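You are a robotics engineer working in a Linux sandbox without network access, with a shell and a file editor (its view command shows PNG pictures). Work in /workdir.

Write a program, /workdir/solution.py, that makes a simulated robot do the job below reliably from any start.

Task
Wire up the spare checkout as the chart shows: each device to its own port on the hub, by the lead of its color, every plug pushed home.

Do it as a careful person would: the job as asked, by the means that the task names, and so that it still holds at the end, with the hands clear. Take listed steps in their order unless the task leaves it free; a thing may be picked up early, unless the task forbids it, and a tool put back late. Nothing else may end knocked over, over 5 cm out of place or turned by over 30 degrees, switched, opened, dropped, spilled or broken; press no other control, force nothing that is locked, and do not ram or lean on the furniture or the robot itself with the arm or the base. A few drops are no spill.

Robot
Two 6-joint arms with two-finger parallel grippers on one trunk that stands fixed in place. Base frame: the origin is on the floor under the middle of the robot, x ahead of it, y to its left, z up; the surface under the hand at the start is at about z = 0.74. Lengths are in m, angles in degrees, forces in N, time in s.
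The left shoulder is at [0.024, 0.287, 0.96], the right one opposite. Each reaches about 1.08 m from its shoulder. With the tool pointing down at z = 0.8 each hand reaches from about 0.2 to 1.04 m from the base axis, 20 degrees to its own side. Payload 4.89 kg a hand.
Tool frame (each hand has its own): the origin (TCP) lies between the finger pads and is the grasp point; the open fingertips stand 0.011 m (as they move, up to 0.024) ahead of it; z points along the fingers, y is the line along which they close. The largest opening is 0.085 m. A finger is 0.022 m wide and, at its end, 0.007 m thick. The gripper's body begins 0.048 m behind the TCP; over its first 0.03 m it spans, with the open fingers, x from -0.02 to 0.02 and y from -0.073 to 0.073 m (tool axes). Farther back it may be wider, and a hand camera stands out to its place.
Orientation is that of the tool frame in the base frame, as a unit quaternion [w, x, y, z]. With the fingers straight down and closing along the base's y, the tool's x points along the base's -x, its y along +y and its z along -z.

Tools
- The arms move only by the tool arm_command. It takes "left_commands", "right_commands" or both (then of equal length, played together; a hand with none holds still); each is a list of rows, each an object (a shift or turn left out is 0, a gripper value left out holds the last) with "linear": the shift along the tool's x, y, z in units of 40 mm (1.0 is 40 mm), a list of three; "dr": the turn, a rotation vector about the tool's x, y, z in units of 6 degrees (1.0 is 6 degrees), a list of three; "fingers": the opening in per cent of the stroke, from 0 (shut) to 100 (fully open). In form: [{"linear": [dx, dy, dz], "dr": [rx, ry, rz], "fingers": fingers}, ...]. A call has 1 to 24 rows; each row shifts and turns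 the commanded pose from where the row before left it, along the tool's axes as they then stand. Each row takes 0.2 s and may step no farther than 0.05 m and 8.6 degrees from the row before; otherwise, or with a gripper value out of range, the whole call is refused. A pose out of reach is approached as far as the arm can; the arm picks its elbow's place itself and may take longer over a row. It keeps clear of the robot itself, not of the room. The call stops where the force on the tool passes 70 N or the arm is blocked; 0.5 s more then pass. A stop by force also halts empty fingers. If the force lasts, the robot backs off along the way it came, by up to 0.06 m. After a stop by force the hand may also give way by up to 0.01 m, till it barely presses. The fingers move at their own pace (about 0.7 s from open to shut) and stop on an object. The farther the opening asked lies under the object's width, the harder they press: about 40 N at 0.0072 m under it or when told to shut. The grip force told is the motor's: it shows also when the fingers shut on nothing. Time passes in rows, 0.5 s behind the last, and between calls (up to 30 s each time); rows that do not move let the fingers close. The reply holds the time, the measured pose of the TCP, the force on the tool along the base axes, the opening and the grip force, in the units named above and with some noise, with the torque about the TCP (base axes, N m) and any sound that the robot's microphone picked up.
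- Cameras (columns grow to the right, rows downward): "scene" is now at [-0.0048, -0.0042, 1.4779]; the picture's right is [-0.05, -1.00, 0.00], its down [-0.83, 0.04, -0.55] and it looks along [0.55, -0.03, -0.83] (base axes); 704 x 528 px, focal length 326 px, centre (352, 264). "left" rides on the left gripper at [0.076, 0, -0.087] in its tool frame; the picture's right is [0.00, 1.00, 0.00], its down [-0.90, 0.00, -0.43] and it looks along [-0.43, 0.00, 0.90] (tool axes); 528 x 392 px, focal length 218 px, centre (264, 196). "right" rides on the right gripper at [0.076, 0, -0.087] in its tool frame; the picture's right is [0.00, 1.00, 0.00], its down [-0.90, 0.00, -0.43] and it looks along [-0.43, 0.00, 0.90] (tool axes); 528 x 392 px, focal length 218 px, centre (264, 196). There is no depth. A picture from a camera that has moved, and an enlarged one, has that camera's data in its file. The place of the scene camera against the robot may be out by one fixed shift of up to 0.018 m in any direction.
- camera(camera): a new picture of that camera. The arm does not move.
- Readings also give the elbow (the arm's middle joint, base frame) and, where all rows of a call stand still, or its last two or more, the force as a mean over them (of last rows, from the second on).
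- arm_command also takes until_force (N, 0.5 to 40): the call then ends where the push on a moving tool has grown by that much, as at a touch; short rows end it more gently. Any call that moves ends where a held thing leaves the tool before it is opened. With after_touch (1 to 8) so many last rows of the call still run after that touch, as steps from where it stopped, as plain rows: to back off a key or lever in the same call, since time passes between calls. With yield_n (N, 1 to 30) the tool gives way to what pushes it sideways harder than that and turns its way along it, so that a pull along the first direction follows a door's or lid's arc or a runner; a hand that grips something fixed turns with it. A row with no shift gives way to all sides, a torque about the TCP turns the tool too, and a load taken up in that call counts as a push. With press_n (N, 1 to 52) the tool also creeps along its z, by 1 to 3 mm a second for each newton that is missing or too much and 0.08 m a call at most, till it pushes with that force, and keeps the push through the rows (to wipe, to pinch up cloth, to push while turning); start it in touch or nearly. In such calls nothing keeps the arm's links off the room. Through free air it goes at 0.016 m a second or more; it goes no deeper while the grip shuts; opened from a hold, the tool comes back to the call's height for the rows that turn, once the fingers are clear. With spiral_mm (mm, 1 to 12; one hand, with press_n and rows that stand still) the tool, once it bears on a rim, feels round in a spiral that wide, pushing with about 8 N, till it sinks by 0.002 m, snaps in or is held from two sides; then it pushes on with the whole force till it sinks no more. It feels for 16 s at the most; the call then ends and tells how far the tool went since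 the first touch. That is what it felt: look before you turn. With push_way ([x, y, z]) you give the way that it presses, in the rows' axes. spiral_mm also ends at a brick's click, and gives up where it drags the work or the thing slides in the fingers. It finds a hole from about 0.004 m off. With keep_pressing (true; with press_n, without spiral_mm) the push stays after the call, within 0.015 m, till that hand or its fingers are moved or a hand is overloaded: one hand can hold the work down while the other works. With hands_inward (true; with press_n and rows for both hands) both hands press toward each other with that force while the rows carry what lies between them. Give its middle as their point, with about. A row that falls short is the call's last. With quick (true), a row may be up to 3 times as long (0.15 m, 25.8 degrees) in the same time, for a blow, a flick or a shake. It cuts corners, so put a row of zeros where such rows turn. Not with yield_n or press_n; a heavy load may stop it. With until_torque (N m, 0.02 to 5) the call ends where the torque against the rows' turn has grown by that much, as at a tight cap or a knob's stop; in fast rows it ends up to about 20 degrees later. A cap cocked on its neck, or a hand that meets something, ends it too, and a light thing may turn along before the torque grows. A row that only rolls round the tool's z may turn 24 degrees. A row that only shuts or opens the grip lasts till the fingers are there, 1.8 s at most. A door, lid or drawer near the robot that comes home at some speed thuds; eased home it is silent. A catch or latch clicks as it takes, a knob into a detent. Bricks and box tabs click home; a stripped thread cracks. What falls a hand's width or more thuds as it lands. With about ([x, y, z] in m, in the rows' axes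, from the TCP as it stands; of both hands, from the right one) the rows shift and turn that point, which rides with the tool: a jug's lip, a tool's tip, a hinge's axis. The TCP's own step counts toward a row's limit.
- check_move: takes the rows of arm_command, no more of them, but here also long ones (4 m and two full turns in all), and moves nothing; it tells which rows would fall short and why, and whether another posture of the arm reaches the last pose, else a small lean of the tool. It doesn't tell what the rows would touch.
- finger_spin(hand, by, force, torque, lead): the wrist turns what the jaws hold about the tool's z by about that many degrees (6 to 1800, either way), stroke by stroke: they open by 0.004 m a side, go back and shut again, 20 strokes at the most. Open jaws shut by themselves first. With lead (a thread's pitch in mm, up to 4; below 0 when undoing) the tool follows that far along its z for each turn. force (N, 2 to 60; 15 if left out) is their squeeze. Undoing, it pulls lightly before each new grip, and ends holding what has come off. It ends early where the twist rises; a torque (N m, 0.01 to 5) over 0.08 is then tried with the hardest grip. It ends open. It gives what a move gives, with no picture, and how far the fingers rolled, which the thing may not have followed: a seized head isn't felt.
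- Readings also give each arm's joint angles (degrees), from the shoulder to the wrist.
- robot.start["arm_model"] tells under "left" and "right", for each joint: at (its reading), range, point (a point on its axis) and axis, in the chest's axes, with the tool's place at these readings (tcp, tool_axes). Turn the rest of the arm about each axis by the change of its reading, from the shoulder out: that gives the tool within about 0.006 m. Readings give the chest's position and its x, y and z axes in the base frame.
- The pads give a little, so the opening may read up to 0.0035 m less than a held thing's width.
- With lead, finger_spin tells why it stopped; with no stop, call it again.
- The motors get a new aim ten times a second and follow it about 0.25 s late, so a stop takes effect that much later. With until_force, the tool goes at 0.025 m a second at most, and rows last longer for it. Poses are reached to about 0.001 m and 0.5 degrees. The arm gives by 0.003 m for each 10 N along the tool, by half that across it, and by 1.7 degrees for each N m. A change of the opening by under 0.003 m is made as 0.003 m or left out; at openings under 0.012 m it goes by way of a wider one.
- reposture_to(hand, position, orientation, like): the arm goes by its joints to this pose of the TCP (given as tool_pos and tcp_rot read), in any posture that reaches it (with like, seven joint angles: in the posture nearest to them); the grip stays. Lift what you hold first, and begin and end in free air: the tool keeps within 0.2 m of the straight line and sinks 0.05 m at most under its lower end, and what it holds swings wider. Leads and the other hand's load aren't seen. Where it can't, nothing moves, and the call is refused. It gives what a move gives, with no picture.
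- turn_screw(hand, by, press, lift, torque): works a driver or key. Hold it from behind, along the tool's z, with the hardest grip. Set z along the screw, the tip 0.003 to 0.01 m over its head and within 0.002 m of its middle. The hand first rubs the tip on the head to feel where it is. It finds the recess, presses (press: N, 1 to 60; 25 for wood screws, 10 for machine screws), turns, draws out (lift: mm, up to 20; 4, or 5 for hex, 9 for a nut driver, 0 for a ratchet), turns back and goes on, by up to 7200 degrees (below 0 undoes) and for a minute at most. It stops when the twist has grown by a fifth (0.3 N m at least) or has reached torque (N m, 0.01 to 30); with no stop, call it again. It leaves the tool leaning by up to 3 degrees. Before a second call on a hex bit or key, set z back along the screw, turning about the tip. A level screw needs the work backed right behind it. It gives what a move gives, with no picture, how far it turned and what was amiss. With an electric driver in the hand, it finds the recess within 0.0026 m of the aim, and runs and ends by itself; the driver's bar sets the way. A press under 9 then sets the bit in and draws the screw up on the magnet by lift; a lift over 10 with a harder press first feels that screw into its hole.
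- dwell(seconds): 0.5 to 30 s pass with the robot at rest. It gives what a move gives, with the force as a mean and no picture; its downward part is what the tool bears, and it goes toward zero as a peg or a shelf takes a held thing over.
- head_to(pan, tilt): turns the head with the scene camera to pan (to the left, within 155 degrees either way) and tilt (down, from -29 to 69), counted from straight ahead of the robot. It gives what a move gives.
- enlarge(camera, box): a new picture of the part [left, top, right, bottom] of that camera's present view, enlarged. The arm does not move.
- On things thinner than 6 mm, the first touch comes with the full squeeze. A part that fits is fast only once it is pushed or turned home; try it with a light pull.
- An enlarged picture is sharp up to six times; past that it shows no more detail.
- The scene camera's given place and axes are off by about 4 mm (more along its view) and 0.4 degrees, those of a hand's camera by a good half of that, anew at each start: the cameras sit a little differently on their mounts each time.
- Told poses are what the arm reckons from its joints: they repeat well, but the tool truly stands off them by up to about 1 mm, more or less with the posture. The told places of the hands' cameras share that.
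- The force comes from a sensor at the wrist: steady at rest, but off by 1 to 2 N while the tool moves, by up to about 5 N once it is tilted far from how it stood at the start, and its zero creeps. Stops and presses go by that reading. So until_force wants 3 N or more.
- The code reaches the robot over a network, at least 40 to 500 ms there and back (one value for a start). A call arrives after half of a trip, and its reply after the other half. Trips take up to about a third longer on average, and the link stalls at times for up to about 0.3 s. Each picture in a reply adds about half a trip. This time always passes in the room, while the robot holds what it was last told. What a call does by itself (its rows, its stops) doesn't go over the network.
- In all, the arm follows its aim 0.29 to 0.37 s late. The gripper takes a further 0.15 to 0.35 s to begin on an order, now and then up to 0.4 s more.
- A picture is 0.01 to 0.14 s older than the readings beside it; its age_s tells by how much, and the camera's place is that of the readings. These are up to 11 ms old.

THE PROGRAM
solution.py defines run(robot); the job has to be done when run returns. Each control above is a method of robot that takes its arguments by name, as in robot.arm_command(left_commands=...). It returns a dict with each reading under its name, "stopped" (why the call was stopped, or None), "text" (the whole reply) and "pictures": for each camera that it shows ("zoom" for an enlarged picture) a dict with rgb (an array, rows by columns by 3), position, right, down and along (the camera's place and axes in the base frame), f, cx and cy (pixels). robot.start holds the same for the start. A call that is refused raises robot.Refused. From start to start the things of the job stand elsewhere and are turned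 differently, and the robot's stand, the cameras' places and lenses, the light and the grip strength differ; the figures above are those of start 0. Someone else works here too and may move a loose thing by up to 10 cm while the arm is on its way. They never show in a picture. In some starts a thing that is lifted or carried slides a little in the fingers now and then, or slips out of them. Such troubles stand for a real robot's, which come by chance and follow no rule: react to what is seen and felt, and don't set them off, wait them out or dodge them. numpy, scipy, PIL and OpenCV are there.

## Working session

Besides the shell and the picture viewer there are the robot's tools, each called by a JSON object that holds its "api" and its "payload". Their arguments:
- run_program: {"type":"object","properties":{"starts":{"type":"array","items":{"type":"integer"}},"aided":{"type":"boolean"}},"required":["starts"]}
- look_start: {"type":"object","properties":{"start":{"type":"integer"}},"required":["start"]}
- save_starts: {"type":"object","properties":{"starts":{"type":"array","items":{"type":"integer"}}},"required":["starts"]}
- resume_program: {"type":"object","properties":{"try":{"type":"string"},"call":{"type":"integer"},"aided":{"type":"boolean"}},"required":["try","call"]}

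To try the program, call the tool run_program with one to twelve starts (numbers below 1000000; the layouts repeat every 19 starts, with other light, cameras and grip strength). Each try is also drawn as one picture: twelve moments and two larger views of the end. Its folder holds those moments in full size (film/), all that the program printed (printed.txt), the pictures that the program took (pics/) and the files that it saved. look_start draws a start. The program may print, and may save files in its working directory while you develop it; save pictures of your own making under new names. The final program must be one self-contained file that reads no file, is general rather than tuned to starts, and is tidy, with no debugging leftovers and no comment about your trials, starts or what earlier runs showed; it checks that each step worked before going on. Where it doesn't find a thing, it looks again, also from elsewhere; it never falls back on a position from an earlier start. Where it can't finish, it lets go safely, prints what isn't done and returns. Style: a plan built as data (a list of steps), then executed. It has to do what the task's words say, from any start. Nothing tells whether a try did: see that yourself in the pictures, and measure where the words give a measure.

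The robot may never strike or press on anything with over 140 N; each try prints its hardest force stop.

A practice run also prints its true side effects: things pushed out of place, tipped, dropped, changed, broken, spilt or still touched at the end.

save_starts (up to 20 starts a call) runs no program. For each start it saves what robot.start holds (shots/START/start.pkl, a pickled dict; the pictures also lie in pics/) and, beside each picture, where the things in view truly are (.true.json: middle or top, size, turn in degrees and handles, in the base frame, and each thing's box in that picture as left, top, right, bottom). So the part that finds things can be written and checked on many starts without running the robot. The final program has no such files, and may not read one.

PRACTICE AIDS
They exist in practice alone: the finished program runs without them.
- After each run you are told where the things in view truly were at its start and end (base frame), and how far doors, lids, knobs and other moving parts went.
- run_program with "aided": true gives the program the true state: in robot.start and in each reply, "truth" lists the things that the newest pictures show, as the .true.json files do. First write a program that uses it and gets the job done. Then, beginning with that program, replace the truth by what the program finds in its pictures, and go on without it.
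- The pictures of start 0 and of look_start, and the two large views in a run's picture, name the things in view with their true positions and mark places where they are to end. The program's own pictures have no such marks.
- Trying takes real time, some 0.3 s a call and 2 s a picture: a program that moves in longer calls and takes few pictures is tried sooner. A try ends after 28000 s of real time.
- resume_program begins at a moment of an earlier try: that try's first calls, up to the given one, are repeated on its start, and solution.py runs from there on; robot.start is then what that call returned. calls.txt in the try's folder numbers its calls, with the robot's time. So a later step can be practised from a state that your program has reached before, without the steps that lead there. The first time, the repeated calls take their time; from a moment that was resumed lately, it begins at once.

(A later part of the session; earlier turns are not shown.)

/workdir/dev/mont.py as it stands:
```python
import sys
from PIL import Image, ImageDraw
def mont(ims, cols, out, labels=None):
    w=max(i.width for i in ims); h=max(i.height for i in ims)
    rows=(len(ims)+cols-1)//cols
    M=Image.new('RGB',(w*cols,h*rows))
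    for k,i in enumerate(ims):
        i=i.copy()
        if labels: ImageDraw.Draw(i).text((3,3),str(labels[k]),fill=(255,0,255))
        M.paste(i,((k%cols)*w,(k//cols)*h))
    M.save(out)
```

View /workdir/dev/a.png

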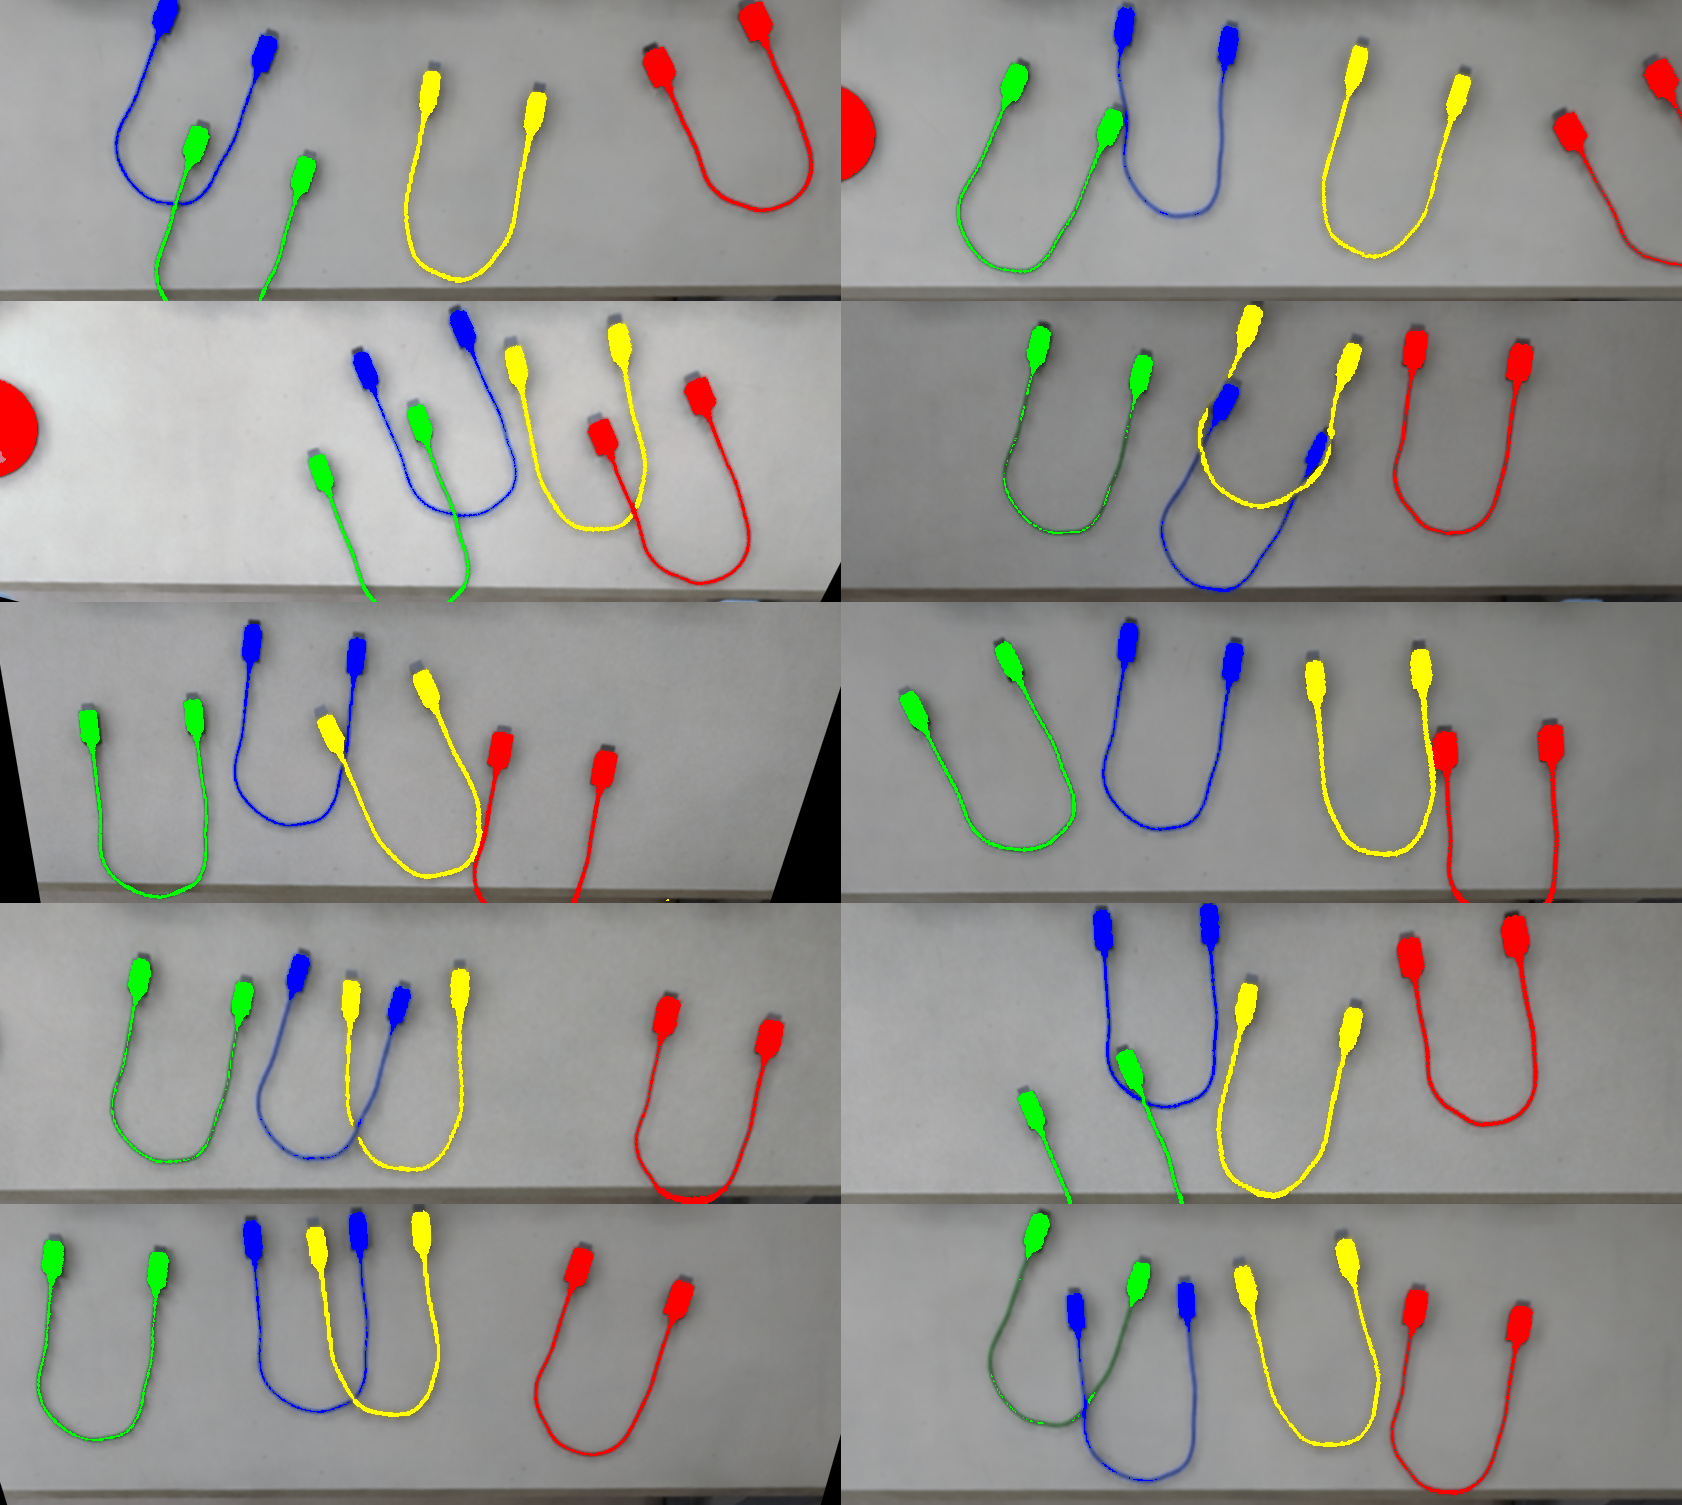

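```bash
cd /workdir/dev; wc -l p*.py dbg.py; cat p1_vision.py p2_find.py
```

```text
  322 p1_vision.py
   60 p2_find.py
   99 p3_hand.py
  463 p4_job.py
   54 pfit.py
   11 pics.py
   26 dbg.py
 1035 total
"""Wire up the spare checkout: each device to its port on the hub, by the lead of its colour.

A device's port and its port on the hub both carry a frame in the colour of the lead that the
chart draws between them. The program finds the frames and the plugs, builds a plan of steps,
and runs it. Lengths are in m, angles in degrees, forces in N.
"""
import itertools
from collections import deque, namedtuple
from dataclasses import dataclass

import cv2
import numpy as np
from scipy import ndimage
from scipy.optimize import least_squares
from scipy.spatial.transform import Rotation

# ---------------------------------------------------------------- the things and the robot

TABLE_Z = 0.7405
PORT_HEIGHT = 0.032
FRAME_HALF = np.array([0.01603, 0.01451])
FRAME_LINE = 0.00263
CORD_THICKNESS = 0.004
BODY_ROUNDING = 0.002
BOOT_LENGTH = 0.011
BOOT_RADII = (0.0044, 0.0027)

# body: the plug's length, width and height; tip: the length of the part that goes into the port;
# hue, saturation, contrast: how the colour shows in a picture whose table is balanced to grey.
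Lead = namedtuple('Lead', 'body tip hue saturation contrast')
LEADS = {
    'green': Lead((0.0298, 0.0178, 0.012), 0.008, 140, 0.33, (-0.8, 1, -0.2)),
    'blue': Lead((0.0298, 0.0178, 0.012), 0.008, 222, 0.56, (-0.7, -0.3, 1)),
    'yellow': Lead((0.0298, 0.0158, 0.014), 0.012, 55, 0.40, (0.5, 0.5, -1)),
    'red': Lead((0.0298, 0.0208, 0.012), 0.008, 0, 0.45, (1, -0.5, -0.5)),
}

CAMERA_PLACE = np.array([0.0755, 0.0, -0.0873])
CAMERA_AXES = np.array([[0.0, 1.0, 0.0], [-0.9026, 0.0, -0.4305], [-0.4305, 0.0, 0.9026]])
HAND_FOCAL, HAND_PICTURE = 217.6, np.array([528, 392])

# Edges of a fully open finger as its hand's camera sees them, in mm along the tool's axes.
FINGER_INSIDE = (5.0, 43.0, -2.0)
FINGER_EDGES = (
    ((-11.0, 42.6, -12.0), (-11.0, 42.6, 4.0)),
    ((-6.0, 42.6, 10.8), (5.0, 42.6, 10.8)),
    ((11.0, 43.5, 6.9), (11.0, 47.5, 6.9)),
    ((11.0, 48.85, 5.0), (11.0, 48.85, -1.0)),
    ((11.0, 52.45, -17.5), (11.0, 52.45, -26.0)),
)

FINGER_BOX = (114, 150, 414, 373)
PAD_END, PAD_HALF, FINGER_THICKNESS, STROKE = 0.0235, 0.011, 0.008, 0.085
KNUCKLE = (0.02, 0.065, -0.048)

# ---------------------------------------------------------------- how the work is done

ROW_SECONDS, TURN_SPEED = 0.2, 35
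FREE_SPEED, CARRY_SPEED, FEEL_SPEED = 0.2, 0.08, 0.015
PARK_PLACE = np.array([0.42, 0.38, 1.07])
WORK_CENTRE, WORK_HALF = np.array([0.58, -0.05, TABLE_Z]), np.array([0.22, 0.5])
PATTERN_HALF = 0.036
TILT, LEAST_TILT, MOST_TILT = 15, 8, 35
GRIP_PLAY = 0.009
CARRY_Z = TABLE_Z + PORT_HEIGHT + 0.022
PUSH_STEP, MOST_PUSH, JAM_PUSH, SIDE_GIVE = 0.0015, 56, 13, 0.0001
SEATED_GAP = 0.0012
ATTEMPTS, ROUNDS = 5, 3

UP = np.array([0.0, 0.0, 1.0])


class Trouble(Exception):
    """A step did not work; the plan may try it again."""


class Blocked(Trouble):
    """A step had better wait until the others are done."""


# ---------------------------------------------------------------- geometry

class Pose:
    """A place and an orientation. A plug's and a port's x axis points into the device."""

    def __init__(self, place=(0, 0, 0), axes=np.eye(3)):
        self.place, self.axes = np.array(place, float), np.array(axes, float)

    @classmethod
    def level(cls, place, yaw=0.0):
        return cls(place, Rotation.from_euler('z', yaw, degrees=True).as_matrix())

    @classmethod
    def step(cls, six):
        return cls(six[:3], Rotation.from_rotvec(six[3:], degrees=True).as_matrix())

    def __matmul__(self, other):
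        return Pose(self.apply(other.place), self.axes @ other.axes)

    def apply(self, points):
        return np.asarray(points) @ self.axes.T + self.place

    def inverse(self):
        return Pose(-self.axes.T @ self.place, self.axes.T)

    def shifted(self, shift):
        return Pose(self.place + shift, self.axes)

    def ahead(self, distance):
        return self.shifted(distance * self.axes[:, 0])

    def to(self, other):
        """The shift and the rotation vector that lead to the other pose, in this pose's axes."""
        between = self.inverse() @ other
        return np.r_[between.place, Rotation.from_matrix(between.axes).as_rotvec(degrees=True)]

    @property
    def yaw(self):
        return np.degrees(np.arctan2(self.axes[1, 0], self.axes[0, 0]))

    @property
    def rise(self):
        """How far the x axis points up."""
        return np.degrees(np.arcsin(self.axes[2, 0]))


def leaning(place, tilt):
    """A tool that points down and forward by tilt, with its camera behind it."""
    turn = Rotation.from_euler('y', -tilt, degrees=True).as_matrix()
    return Pose(place, turn @ np.diag([-1.0, 1.0, -1.0]))


def unit(vectors):
    return vectors / np.maximum(np.linalg.norm(vectors, axis=-1, keepdims=True), 1e-12)


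# ---------------------------------------------------------------- pictures

def table_tint(picture):
    """The colour of the table, from a picture that shows more of it than of anything else."""
    pixels = cv2.blur(picture['rgb'], (3, 3)).reshape(-1, 3).astype(np.float32)
    pixels = pixels[(pixels.min(1) > 50) & (pixels.max(1) < 245)]
    return np.median(pixels / pixels.mean(1, keepdims=True), axis=0)


class View:
    """A picture with its camera, the colours balanced so that the table is grey."""

    def __init__(self, picture, tint, offset=(0, 0, 0)):
        left, _, right = np.linalg.svd([picture['right'], picture['down'], picture['along']])
        self.axes = left @ right
        self.origin = np.array(picture['position']) + np.array(offset) @ self.axes
        self.focal = picture['f']
        self.centre = np.array([picture['cx'], picture['cy']]) - 0.5
        self.size = np.array(picture['rgb'].shape[1::-1])
        self.raw, self.source = picture['rgb'], (picture, tint, offset)  #DBG
        self.rgb = cv2.GaussianBlur(picture['rgb'].astype(np.float32), (0, 0), 0.8) / np.float32(tint)

    def project(self, points):
        local = (np.asarray(points) - self.origin) @ self.axes.T
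        return self.focal * local[..., :2] / np.maximum(local[..., 2:], 1e-3) + self.centre

    def on_level(self, pixel, z):
        ray = np.r_[(pixel - self.centre) / self.focal, 1.0] @ self.axes
        return self.origin + ray * (z - self.origin[2]) / ray[2]

    def shows(self, pixels, margin=4):
        return np.all((pixels > margin) & (pixels < self.size - margin), axis=-1)

    def sample(self, layer, points):
        """The layer's values where a grid of points falls in the picture; 0 outside it."""
        return cv2.remap(layer, np.float32(self.project(points)), None, cv2.INTER_LINEAR)

    def strength(self, colour):
        return self.rgb @ np.float32(LEADS[colour].contrast)

    def purity(self, colour):
        """Like strength, but about the same in light and in shadow."""
        return 100 * self.strength(colour) / (self.rgb.max(2) + 15)

    def mask(self, colour):
        lead = LEADS[colour]
        hue, saturation, value = cv2.split(cv2.cvtColor(self.rgb, cv2.COLOR_RGB2HSV))
        near = np.abs((hue - lead.hue + 180) % 360 - 180) < 26
        return np.float32(near & (saturation > lead.saturation) & (saturation * value > 16))


# ---------------------------------------------------------------- fitting a shape to a picture

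def along_edges(view, pose, starts, ends, inside, spacing=4.0):
    """Points along a shape's edges, and their normals in the picture, away from inside."""
    first, last = view.project(pose.apply(starts)), view.project(pose.apply(ends))
    lengths = np.linalg.norm(last - first, axis=1)
    marks = np.arange(spacing / 2, lengths.sum(), spacing)
    edge = np.searchsorted(np.cumsum(lengths), marks)
    share = 1 - (np.cumsum(lengths)[edge] - marks) / lengths[edge]
    normals = unit(last - first)[:, ::-1] * [1, -1]
    normals *= np.sign(np.sum(normals * (first - view.project(pose.apply(inside))), axis=1))[:, None]
    return starts[edge] + share[:, None] * (ends - starts)[edge], normals[edge]


def hull_of(view, pose, cloud):
    """The points of a convex part that make its outline in the picture, in their order."""
    return cloud[cv2.convexHull(np.float32(view.project(pose.apply(cloud))), returnPoints=False)[:, 0]]


def finger_outline(view, pose):
    sides = np.repeat([[1, 1, 1], [1, -1, 1]], len(FINGER_EDGES), axis=0) / 1000
    edges = np.tile(FINGER_EDGES, (2, 1, 1)) * sides[:, None]
    return along_edges(view, pose, edges[:, 0], edges[:, 1], FINGER_INSIDE * sides, spacing=2.0)


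def frame_outline(view, pose):
    ring = np.array([[-1, -1], [1, -1], [1, 1], [-1, 1]])
    points, normals = [], []
    for half, sign in ((FRAME_HALF, 1), (FRAME_HALF - FRAME_LINE, -1)):
        corners = np.c_[np.zeros(4), ring * half]
        sides = np.roll(corners, -1, axis=0) - corners
        on_edge, outward = along_edges(view, pose, corners + 0.12 * sides, corners + 0.88 * sides, np.zeros(3))
        points.append(on_edge)
        normals.append(sign * outward)
    return np.vstack(points), np.vstack(normals)


def plug_parts(lead):
    """The body and the boot as clouds of points, about the middle of the body."""
    octant = unit(np.array([p for p in itertools.product(range(5), repeat=3) if max(p) == 4], float))
    corner = np.array(lead.body) / 2 - BODY_ROUNDING + BODY_ROUNDING * octant
    body = np.vstack([corner * signs for signs in itertools.product((-1, 1), repeat=3)])
    angles = np.linspace(0, 2 * np.pi, 24, endpoint=False)
    ring = np.c_[np.zeros(24), np.cos(angles), np.sin(angles)]
    rear = np.array([-lead.body[0] / 2, 0, 0])
    boot = np.vstack([rear + ring * BOOT_RADII[0], rear - [BOOT_LENGTH, 0, 0] + ring * BOOT_RADII[1]])
    return body, boot


def plug_outline(lead):
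    parts = plug_parts(lead)

    def outline(view, pose):
        hulls = [hull_of(view, pose, part) for part in parts]
        points, normals = [], []
        for hull, other in zip(hulls, hulls[::-1]):
            on_edge, outward = along_edges(view, pose, hull, np.roll(hull, -1, axis=0), hull.mean(0))
            cover = np.float32(view.project(pose.apply(other)))
            free = [cv2.pointPolygonTest(cover, tuple(pixel), True) < -3
                    for pixel in view.project(pose.apply(on_edge))]
            free &= on_edge[:, 0] > -lead.body[0] / 2 - BOOT_LENGTH + 0.001
            points.append(on_edge[free])
            normals.append(outward[free])
        return np.vstack(points), np.vstack(normals)

    return outline


def find_edges(view, layer, pixels, normals, reach):
    """Where the layer falls most steeply along each normal, and whether that is a clear edge."""
    offsets = np.arange(-reach - 2, reach + 2.01, 0.25)
    lines = np.float32(pixels[:, None] + offsets[None, :, None] * normals[:, None])
    profile = ndimage.map_coordinates(layer, [lines[..., 1], lines[..., 0]], order=1, mode='nearest')
    fall = -4 * ndimage.gaussian_filter1d(profile, 3, axis=1, order=1, mode='nearest')
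    peak = 8 + fall[:, 8:-8].argmax(1)
    before, best, after = (fall[np.arange(len(peak)), peak + k] for k in (-1, 0, 1))
    fine = np.clip(0.5 * (before - after) / np.minimum(before - 2 * best + after, -1e-6), -1, 1)
    edges = pixels + (offsets[peak] + 0.25 * fine)[:, None] * normals
    return edges, (best > 2.5) & (best >= np.maximum(before, after)) & view.shows(edges)


def fit_outline(view, coarse, fine, outline, guess, spread, reach):
    """Move a shape from its guessed pose till its outline lies on the picture's edges.

    spread tells how far the guess may be off along and about its own axes, reach how far (in m)
    an edge is looked for at first. Gives the pose and the share of the outline that was matched.
    """
    spread = np.array(spread, float)
    state, matched = np.zeros(6), 0.0
    widest = reach * view.focal / np.linalg.norm(guess.place - view.origin)
    reaches = list(np.geomspace(max(widest, 4), 4, 6)) + [2.5, 2.5]
    for pixels_wide in reaches:
        pose = guess @ Pose.step(state * spread)
        points, normals = outline(view, pose)
        edges, clear = find_edges(view, coarse if pixels_wide > 3 else fine,
                                  view.project(pose.apply(points)), normals, pixels_wide)
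        if clear.sum() < 12:
            return pose, 0.0
        scale = max(0.6, pixels_wide / 5)

        def misses(trial):
            seen = view.project((guess @ Pose.step(trial * spread)).apply(points))
            return np.sum((seen - edges) * normals, axis=1)[clear]

        def cost(trial):
            miss = misses(trial) / scale
            return np.r_[0.5 * np.sign(miss) * np.sqrt(np.log1p(miss ** 2)), trial]

        state = least_squares(cost, state, max_nfev=25).x
        matched = np.sum(np.abs(misses(state)) < 1.5) / len(points)
    pose = guess @ Pose.step(state * spread)
    dbg_fit(view, pose, points, edges, clear, matched)  #DBG
    return pose, matched


def camera_offset(picture, tint):
    """How far a hand's camera sits off its told place (in its own axes), judged by the fingers."""
    mounted = dict(picture, position=CAMERA_PLACE, right=CAMERA_AXES[0], down=CAMERA_AXES[1], along=CAMERA_AXES[2])
    view = View(mounted, tint)
    darkness = -view.rgb.mean(2)
    tips = Pose()
    for reach in (0.008, 0.002):
        tips, matched = fit_outline(view, darkness, darkness, finger_outline, tips, [0.004] * 3 + [0.01] * 3, reach)
    return -CAMERA_AXES @ tips.place, matched


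def fit_port(view, colour, guess, spread, reach):
    layer = view.strength(colour)
    return fit_outline(view, layer, layer, frame_outline, guess, spread, reach)


def fit_plug(view, colour, guess, spread, reach):
    return fit_outline(view, view.purity(colour), view.strength(colour), plug_outline(LEADS[colour]),
                       guess, spread, reach)



# ---------------------------------------------------------------- searching a picture

def level_grid(centre, half, z):
    """Points 1 mm apart on a level rectangle."""
    xs, ys = (centre[k] + np.arange(-round(half[k] * 1000), round(half[k] * 1000) + 1) / 1000 for k in (0, 1))
    return np.stack(np.broadcast_arrays(xs[:, None], ys[None], z), axis=-1)


def peaks(score, least, apart):
    """The cells of a score map's peaks, the highest first."""
    cells = np.argwhere((score > least) & (score == ndimage.maximum_filter(score, apart)))
    found = []
    for cell in sorted(map(tuple, cells), key=lambda cell: -score[cell]):
        if all(np.hypot(*np.subtract(cell, other)) > apart / 2 for other in found):
            found.append(cell)
    return found


def find_frames(view, centre, half):
    """For each colour the middles of its frames that face the robot, the clearest first."""
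    grid = level_grid(centre, half, TABLE_Z + PORT_HEIGHT)
    contrasts = np.float32([lead.contrast for lead in LEADS.values()]).T
    sides = []
    for outward in np.array([[1, 0], [-1, 0], [0, 1], [0, -1]]):
        marks = [(FRAME_HALF - FRAME_LINE / 2) * outward + share * outward[::-1] for share in (-0.008, 0, 0.008)]
        inner, line, outer = (
            np.mean([view.sample(view.rgb, grid + np.r_[0, mark + step * outward]) for mark in marks], axis=0)
            @ contrasts for step in (-0.0045, 0, 0.0045))
        sides.append(line - np.maximum(inner, outer))
    scores = np.sort(sides, axis=0)[:2].mean(0)
    found = {colour: [] for colour in LEADS}
    for cell in peaks(scores.max(2), 3.0, 41):
        found[list(LEADS)[scores[cell].argmax()]].append(grid[cell])
    return found


def plug_pattern(lead, yaw):
    """Weights that reward the colour on a plug's body and boot and punish it round about."""
    cells = level_grid((0, 0), (PATTERN_HALF, PATTERN_HALF), 0.0)
    x, y, _ = np.moveaxis(Pose.level((0, 0, 0), -yaw).apply(cells), -1, 0)
    outside = np.maximum(np.abs(x) - lead.body[0] / 2, np.abs(y) - lead.body[1] / 2)
    body = outside < -0.001
    around = (outside > 0.003) & (outside < 0.008) & ((x > 0) | (np.abs(y) > 0.006))
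    ends = (np.abs(y) < 0.0025) & (outside > 0.004) & (outside < BOOT_LENGTH + 0.003)
    return np.float32(0.75 * body / body.sum() - around / around.sum() - 0.5 * np.sign(x) * ends / ends.sum())


def find_plugs(view, colour, centre, half):
    """The rough poses of the plugs of that colour that lie on the table, the clearest first."""
    lead = LEADS[colour]
    grid = level_grid(centre, np.add(half, 0.08), TABLE_Z + lead.body[2] / 2)
    seen = view.sample(view.mask(colour), grid)
    bulky = ndimage.maximum_filter(ndimage.uniform_filter(seen, 51) > 0.75, 71)
    yaws = np.arange(-180, 180, 7.5)
    scores = np.array([cv2.filter2D(seen, -1, plug_pattern(lead, yaw)) for yaw in yaws])
    best = scores.max(0) * ~bulky * np.all(np.abs(grid[..., :2] - centre[:2]) < half, axis=-1)
    return [(Pose.level(grid[cell], yaws[scores[:, cell[0], cell[1]].argmax()]), best[cell])
            for cell in peaks(best, 0.58, 33)]
```

```bash
cd /workdir/dev; cat p3_hand.py; cat dbg.py; cat build.sh log.sh; cat t6.py
```

```text
# ---------------------------------------------------------------- a hand

def zoom_box(size, pixel, zoom):
    """The part of a picture to enlarge so that the pixel is as near its middle as may be."""
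    extent = np.round(size / zoom)
    corner = np.clip(np.round(pixel - extent / 2), 0, size - extent)
    return [int(edge) for edge in (*corner, *(corner + extent))]


class Hand:
    """One arm with its gripper and its camera."""

    def __init__(self, robot, side):
        self.robot, self.side = robot, side
        self.tint, self.offset = np.ones(3), np.zeros(3)
        self.rest = leaning(PARK_PLACE * [1, 1 if side == 'left' else -1, 1], 0)
        self.note(robot.start)

    def note(self, reply):
        scalar, *vector = reply[f'{self.side}_tcp_rot']
        self.pose = Pose(reply[f'{self.side}_tool_pos'], Rotation.from_quat([*vector, scalar]).as_matrix())
        self.force = np.array(reply[f'{self.side}_ft_force'])
        self.opening = reply[f'{self.side}_opening']
        return reply

    def rows(self, target, count):
        change = self.pose.to(target)
        poses = [Pose.step(change * k / count) for k in range(count + 1)]
        steps = [before.to(after) for before, after in zip(poses, poses[1:])]
        return [{'linear': (step[:3] / 0.04).tolist(), 'dr': (step[3:] / 6).tolist()} for step in steps]

    def send(self, rows, **options):
        for first in range(0, len(rows), 24):
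            reply = self.note(self.robot.arm_command(**{f'{self.side}_commands': rows[first:first + 24]}, **options))
            if reply['stopped']:
                dbg('  stopped:', reply['stopped'][:110], self.pose, self.force)  #DBG
                break
        return reply

    def glide(self, target, speed=FREE_SPEED, **options):
        """Go straight by as much as lies between the tool and the target."""
        change = self.pose.to(target)
        seconds = max(np.linalg.norm(change[:3]) / speed, np.linalg.norm(change[3:]) / TURN_SPEED, ROW_SECONDS)
        return self.send(self.rows(target, int(np.ceil(seconds / ROW_SECONDS))), **options)

    def nudge(self, shift, speed=FREE_SPEED, **options):
        return self.glide(self.pose.shifted(shift), speed, **options)

    def move(self, target, speed=FREE_SPEED):
        """Go straight to the target and check that the tool got there."""
        for _ in range(3):
            stopped = self.glide(target, speed)['stopped']
            if stopped:
                raise Trouble(f'the {self.side} hand {stopped}')
            if self.is_at(target):
                return
        raise Trouble(f'the {self.side} hand does not reach {target.place.round(3)}')

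    def is_at(self, target):
        miss = self.pose.to(target)
        return np.linalg.norm(miss[:3]) < 0.0025 and np.linalg.norm(miss[3:]) < 1.5

    def rise_to(self, z, speed=FREE_SPEED):
        if self.pose.place[2] < z - 0.002:
            self.move(self.pose.shifted(UP * (z - self.pose.place[2])), speed)

    def reaches(self, target):
        reply = self.robot.check_move(**{f'{self.side}_commands': self.rows(target, 1)})
        return f'{self.side} hand would fall short' not in reply

    def open_to(self, opening):
        if abs(self.opening - opening) > 0.002:
            self.send([{'fingers': float(np.clip(100 * opening / STROKE, 0, 100))}])

    def picture(self, box):
        self.note(self.robot.dwell(seconds=0.5))
        return self.robot.enlarge(camera=self.side, box=list(box))['pictures']['zoom']

    def look(self, place, zoom):
        """A view from where the hand is, enlarged about that place."""
        local = CAMERA_AXES @ (self.pose.inverse().apply(place) - CAMERA_PLACE)
        pixel = HAND_PICTURE / 2 + HAND_FOCAL * local[:2] / local[2]
        return View(self.picture(zoom_box(HAND_PICTURE, pixel, zoom)), self.tint, self.offset)


def grip_pose(plug, tilt, height):
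    """The tool's pose with the pads' ends astride the plug's middle, their lowest corner at that height."""
    tool = Pose.level(plug.place, plug.yaw) @ leaning((0, 0, 0), tilt)
    tool = tool.shifted(-PAD_END * tool.axes[:, 2])
    lowest = tool.apply([[-PAD_HALF, 0, PAD_END], [PAD_HALF, 0, PAD_END]])[:, 2].min()
    return tool.shifted(UP * (height - lowest))


def foremost(tool, opening):
    """How far ahead the fingers and their knuckles reach."""
    corners = [(PAD_HALF, opening / 2 + FINGER_THICKNESS, PAD_END), KNUCKLE]
    return max(tool.apply(np.multiply(corners, (x, y, 1)))[:, 0].max() for x in (-1, 1) for y in (-1, 1))
import os, pickle  #DBG
DBG = {'fit': None, 'n': 0, 'file': None}  #DBG
def dbg_fit(view, pose, points, edges, clear, matched):  #DBG
    DBG['fit'] = (view, view.project(pose.apply(points)), edges, clear, matched)  #DBG
def dbg_image():  #DBG
    view, px, edges, clear, matched = DBG['fit']  #DBG
    im = np.ascontiguousarray(view.raw.copy())  #DBG
    for p, e, c in zip(px, edges, clear):  #DBG
        good = c and np.linalg.norm(p - e) < 1.5  #DBG
        cv2.circle(im, tuple(np.int32(p * 16)), 16, (255, 0, 255) if good else (0, 255, 255), -1, shift=4)  #DBG
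    return im  #DBG
def dbg_text(a):  #DBG
    if isinstance(a, Pose): return f"[{' '.join(f'{x*1e3:.1f}' for x in a.place)} | {' '.join(f'{x:.1f}' for x in Rotation.from_matrix(a.axes).as_euler('xyz', degrees=True))}]"  #DBG
    if isinstance(a, np.ndarray): return '[' + ' '.join(f'{x:.2f}' for x in a.ravel()) + ']'  #DBG
    if isinstance(a, (list, tuple)): return '(' + ' '.join(map(dbg_text, a)) + ')'  #DBG
    if isinstance(a, (float, np.floating)): return f'{a:.4g}'  #DBG
    return str(a)  #DBG
def dbg(*args, pic=None, view=None):  #DBG
    if DBG['file'] is None: DBG['file'] = open('dbg.txt', 'w'); os.makedirs('dbg', exist_ok=True)  #DBG
    tag = ''  #DBG
    if pic and (view or DBG['fit']):  #DBG
        DBG['n'] += 1; tag = f" <{DBG['n']}>"  #DBG
        cv2.imwrite(f"dbg/{DBG['n']:03d}_{pic.replace(' ', '_')}.jpg", (view.raw if view else dbg_image())[::-1, ::-1, ::-1])  #DBG
        v = view or DBG['fit'][0]  #DBG
        pickle.dump(v.source, open(f"dbg/{DBG['n']:03d}.pkl", 'wb'))  #DBG
    print(' '.join(dbg_text(a) for a in args if a is not None) + tag, file=DBG['file'], flush=True)  #DBG
#!/bin/bash
cd /workdir/dev
if [ "$1" = final ]; then cat p1_vision.py p2_find.py p3_hand.py p4_job.py | grep -v '#DBG' > ../solution.py
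else cat p1_vision.py p2_find.py p3_hand.py p4_job.py dbg.py $1 > ../solution.py; fi
python -m py_compile ../solution.py && wc -l ../solution.py; rm -rf ../__pycache__
#!/bin/bash
grep -v '^    tip' /workdir/runs/$1/dbg.txt | cut -c1-170
import pickle,sys,time,json
for f in ('p1_vision','p2_find','dbg'): exec(open(f'/workdir/dev/{f}.py').read())
from mont import *
def cuts(top, below):
    pieces, count = ndimage.label(below, np.ones((3, 3)))
    highest = ndimage.maximum_filter(pieces, 15)
    lowest = ndimage.minimum_filter(np.where(pieces, pieces, count + 1), 15)
    return int(np.sum(top & (highest > lowest)))
ims=[]
for s in [1,2,4,5,6,7,8,10,13,14]:
    L=pickle.load(open(f'runs/007_start{s}/log.pkl','rb'))
    t=table_tint(L[1]['pic']); v=View(L[1]['pic'],t)
    F=find_frames(v,(.6,-.05),(.25,.5)); face=np.median([p[0] for c in F for p in F[c][:2]])
    g=level_grid((face-.17,-.05),(.15,.42),TABLE_Z+.004)
    print('start',s)
    for i in (1,2,3,4,6):
        v=View(L[i]['pic'],table_tint(L[i if i<4 else i+1]['pic']))
        M={c:v.sample(v.mask(c),g)>.5 for c in LEADS}
        print('   ',L[i]['tag'],{f'{a[0]}>{b[0]}':n for a,b in itertools.permutations(LEADS,2) if (n:=cuts(M[a],M[b]))})
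        if i==1:
            im=np.uint8(np.clip(v.sample(v.rgb,g),0,255)); 
            for c,k in zip(LEADS,[(0,255,0),(0,0,255),(255,255,0),(255,0,0)]): im[M[c]]=k
            ims.append(Image.fromarray(im[::-1,::-1]))
mont(ims,2,'dev/a.png')
```

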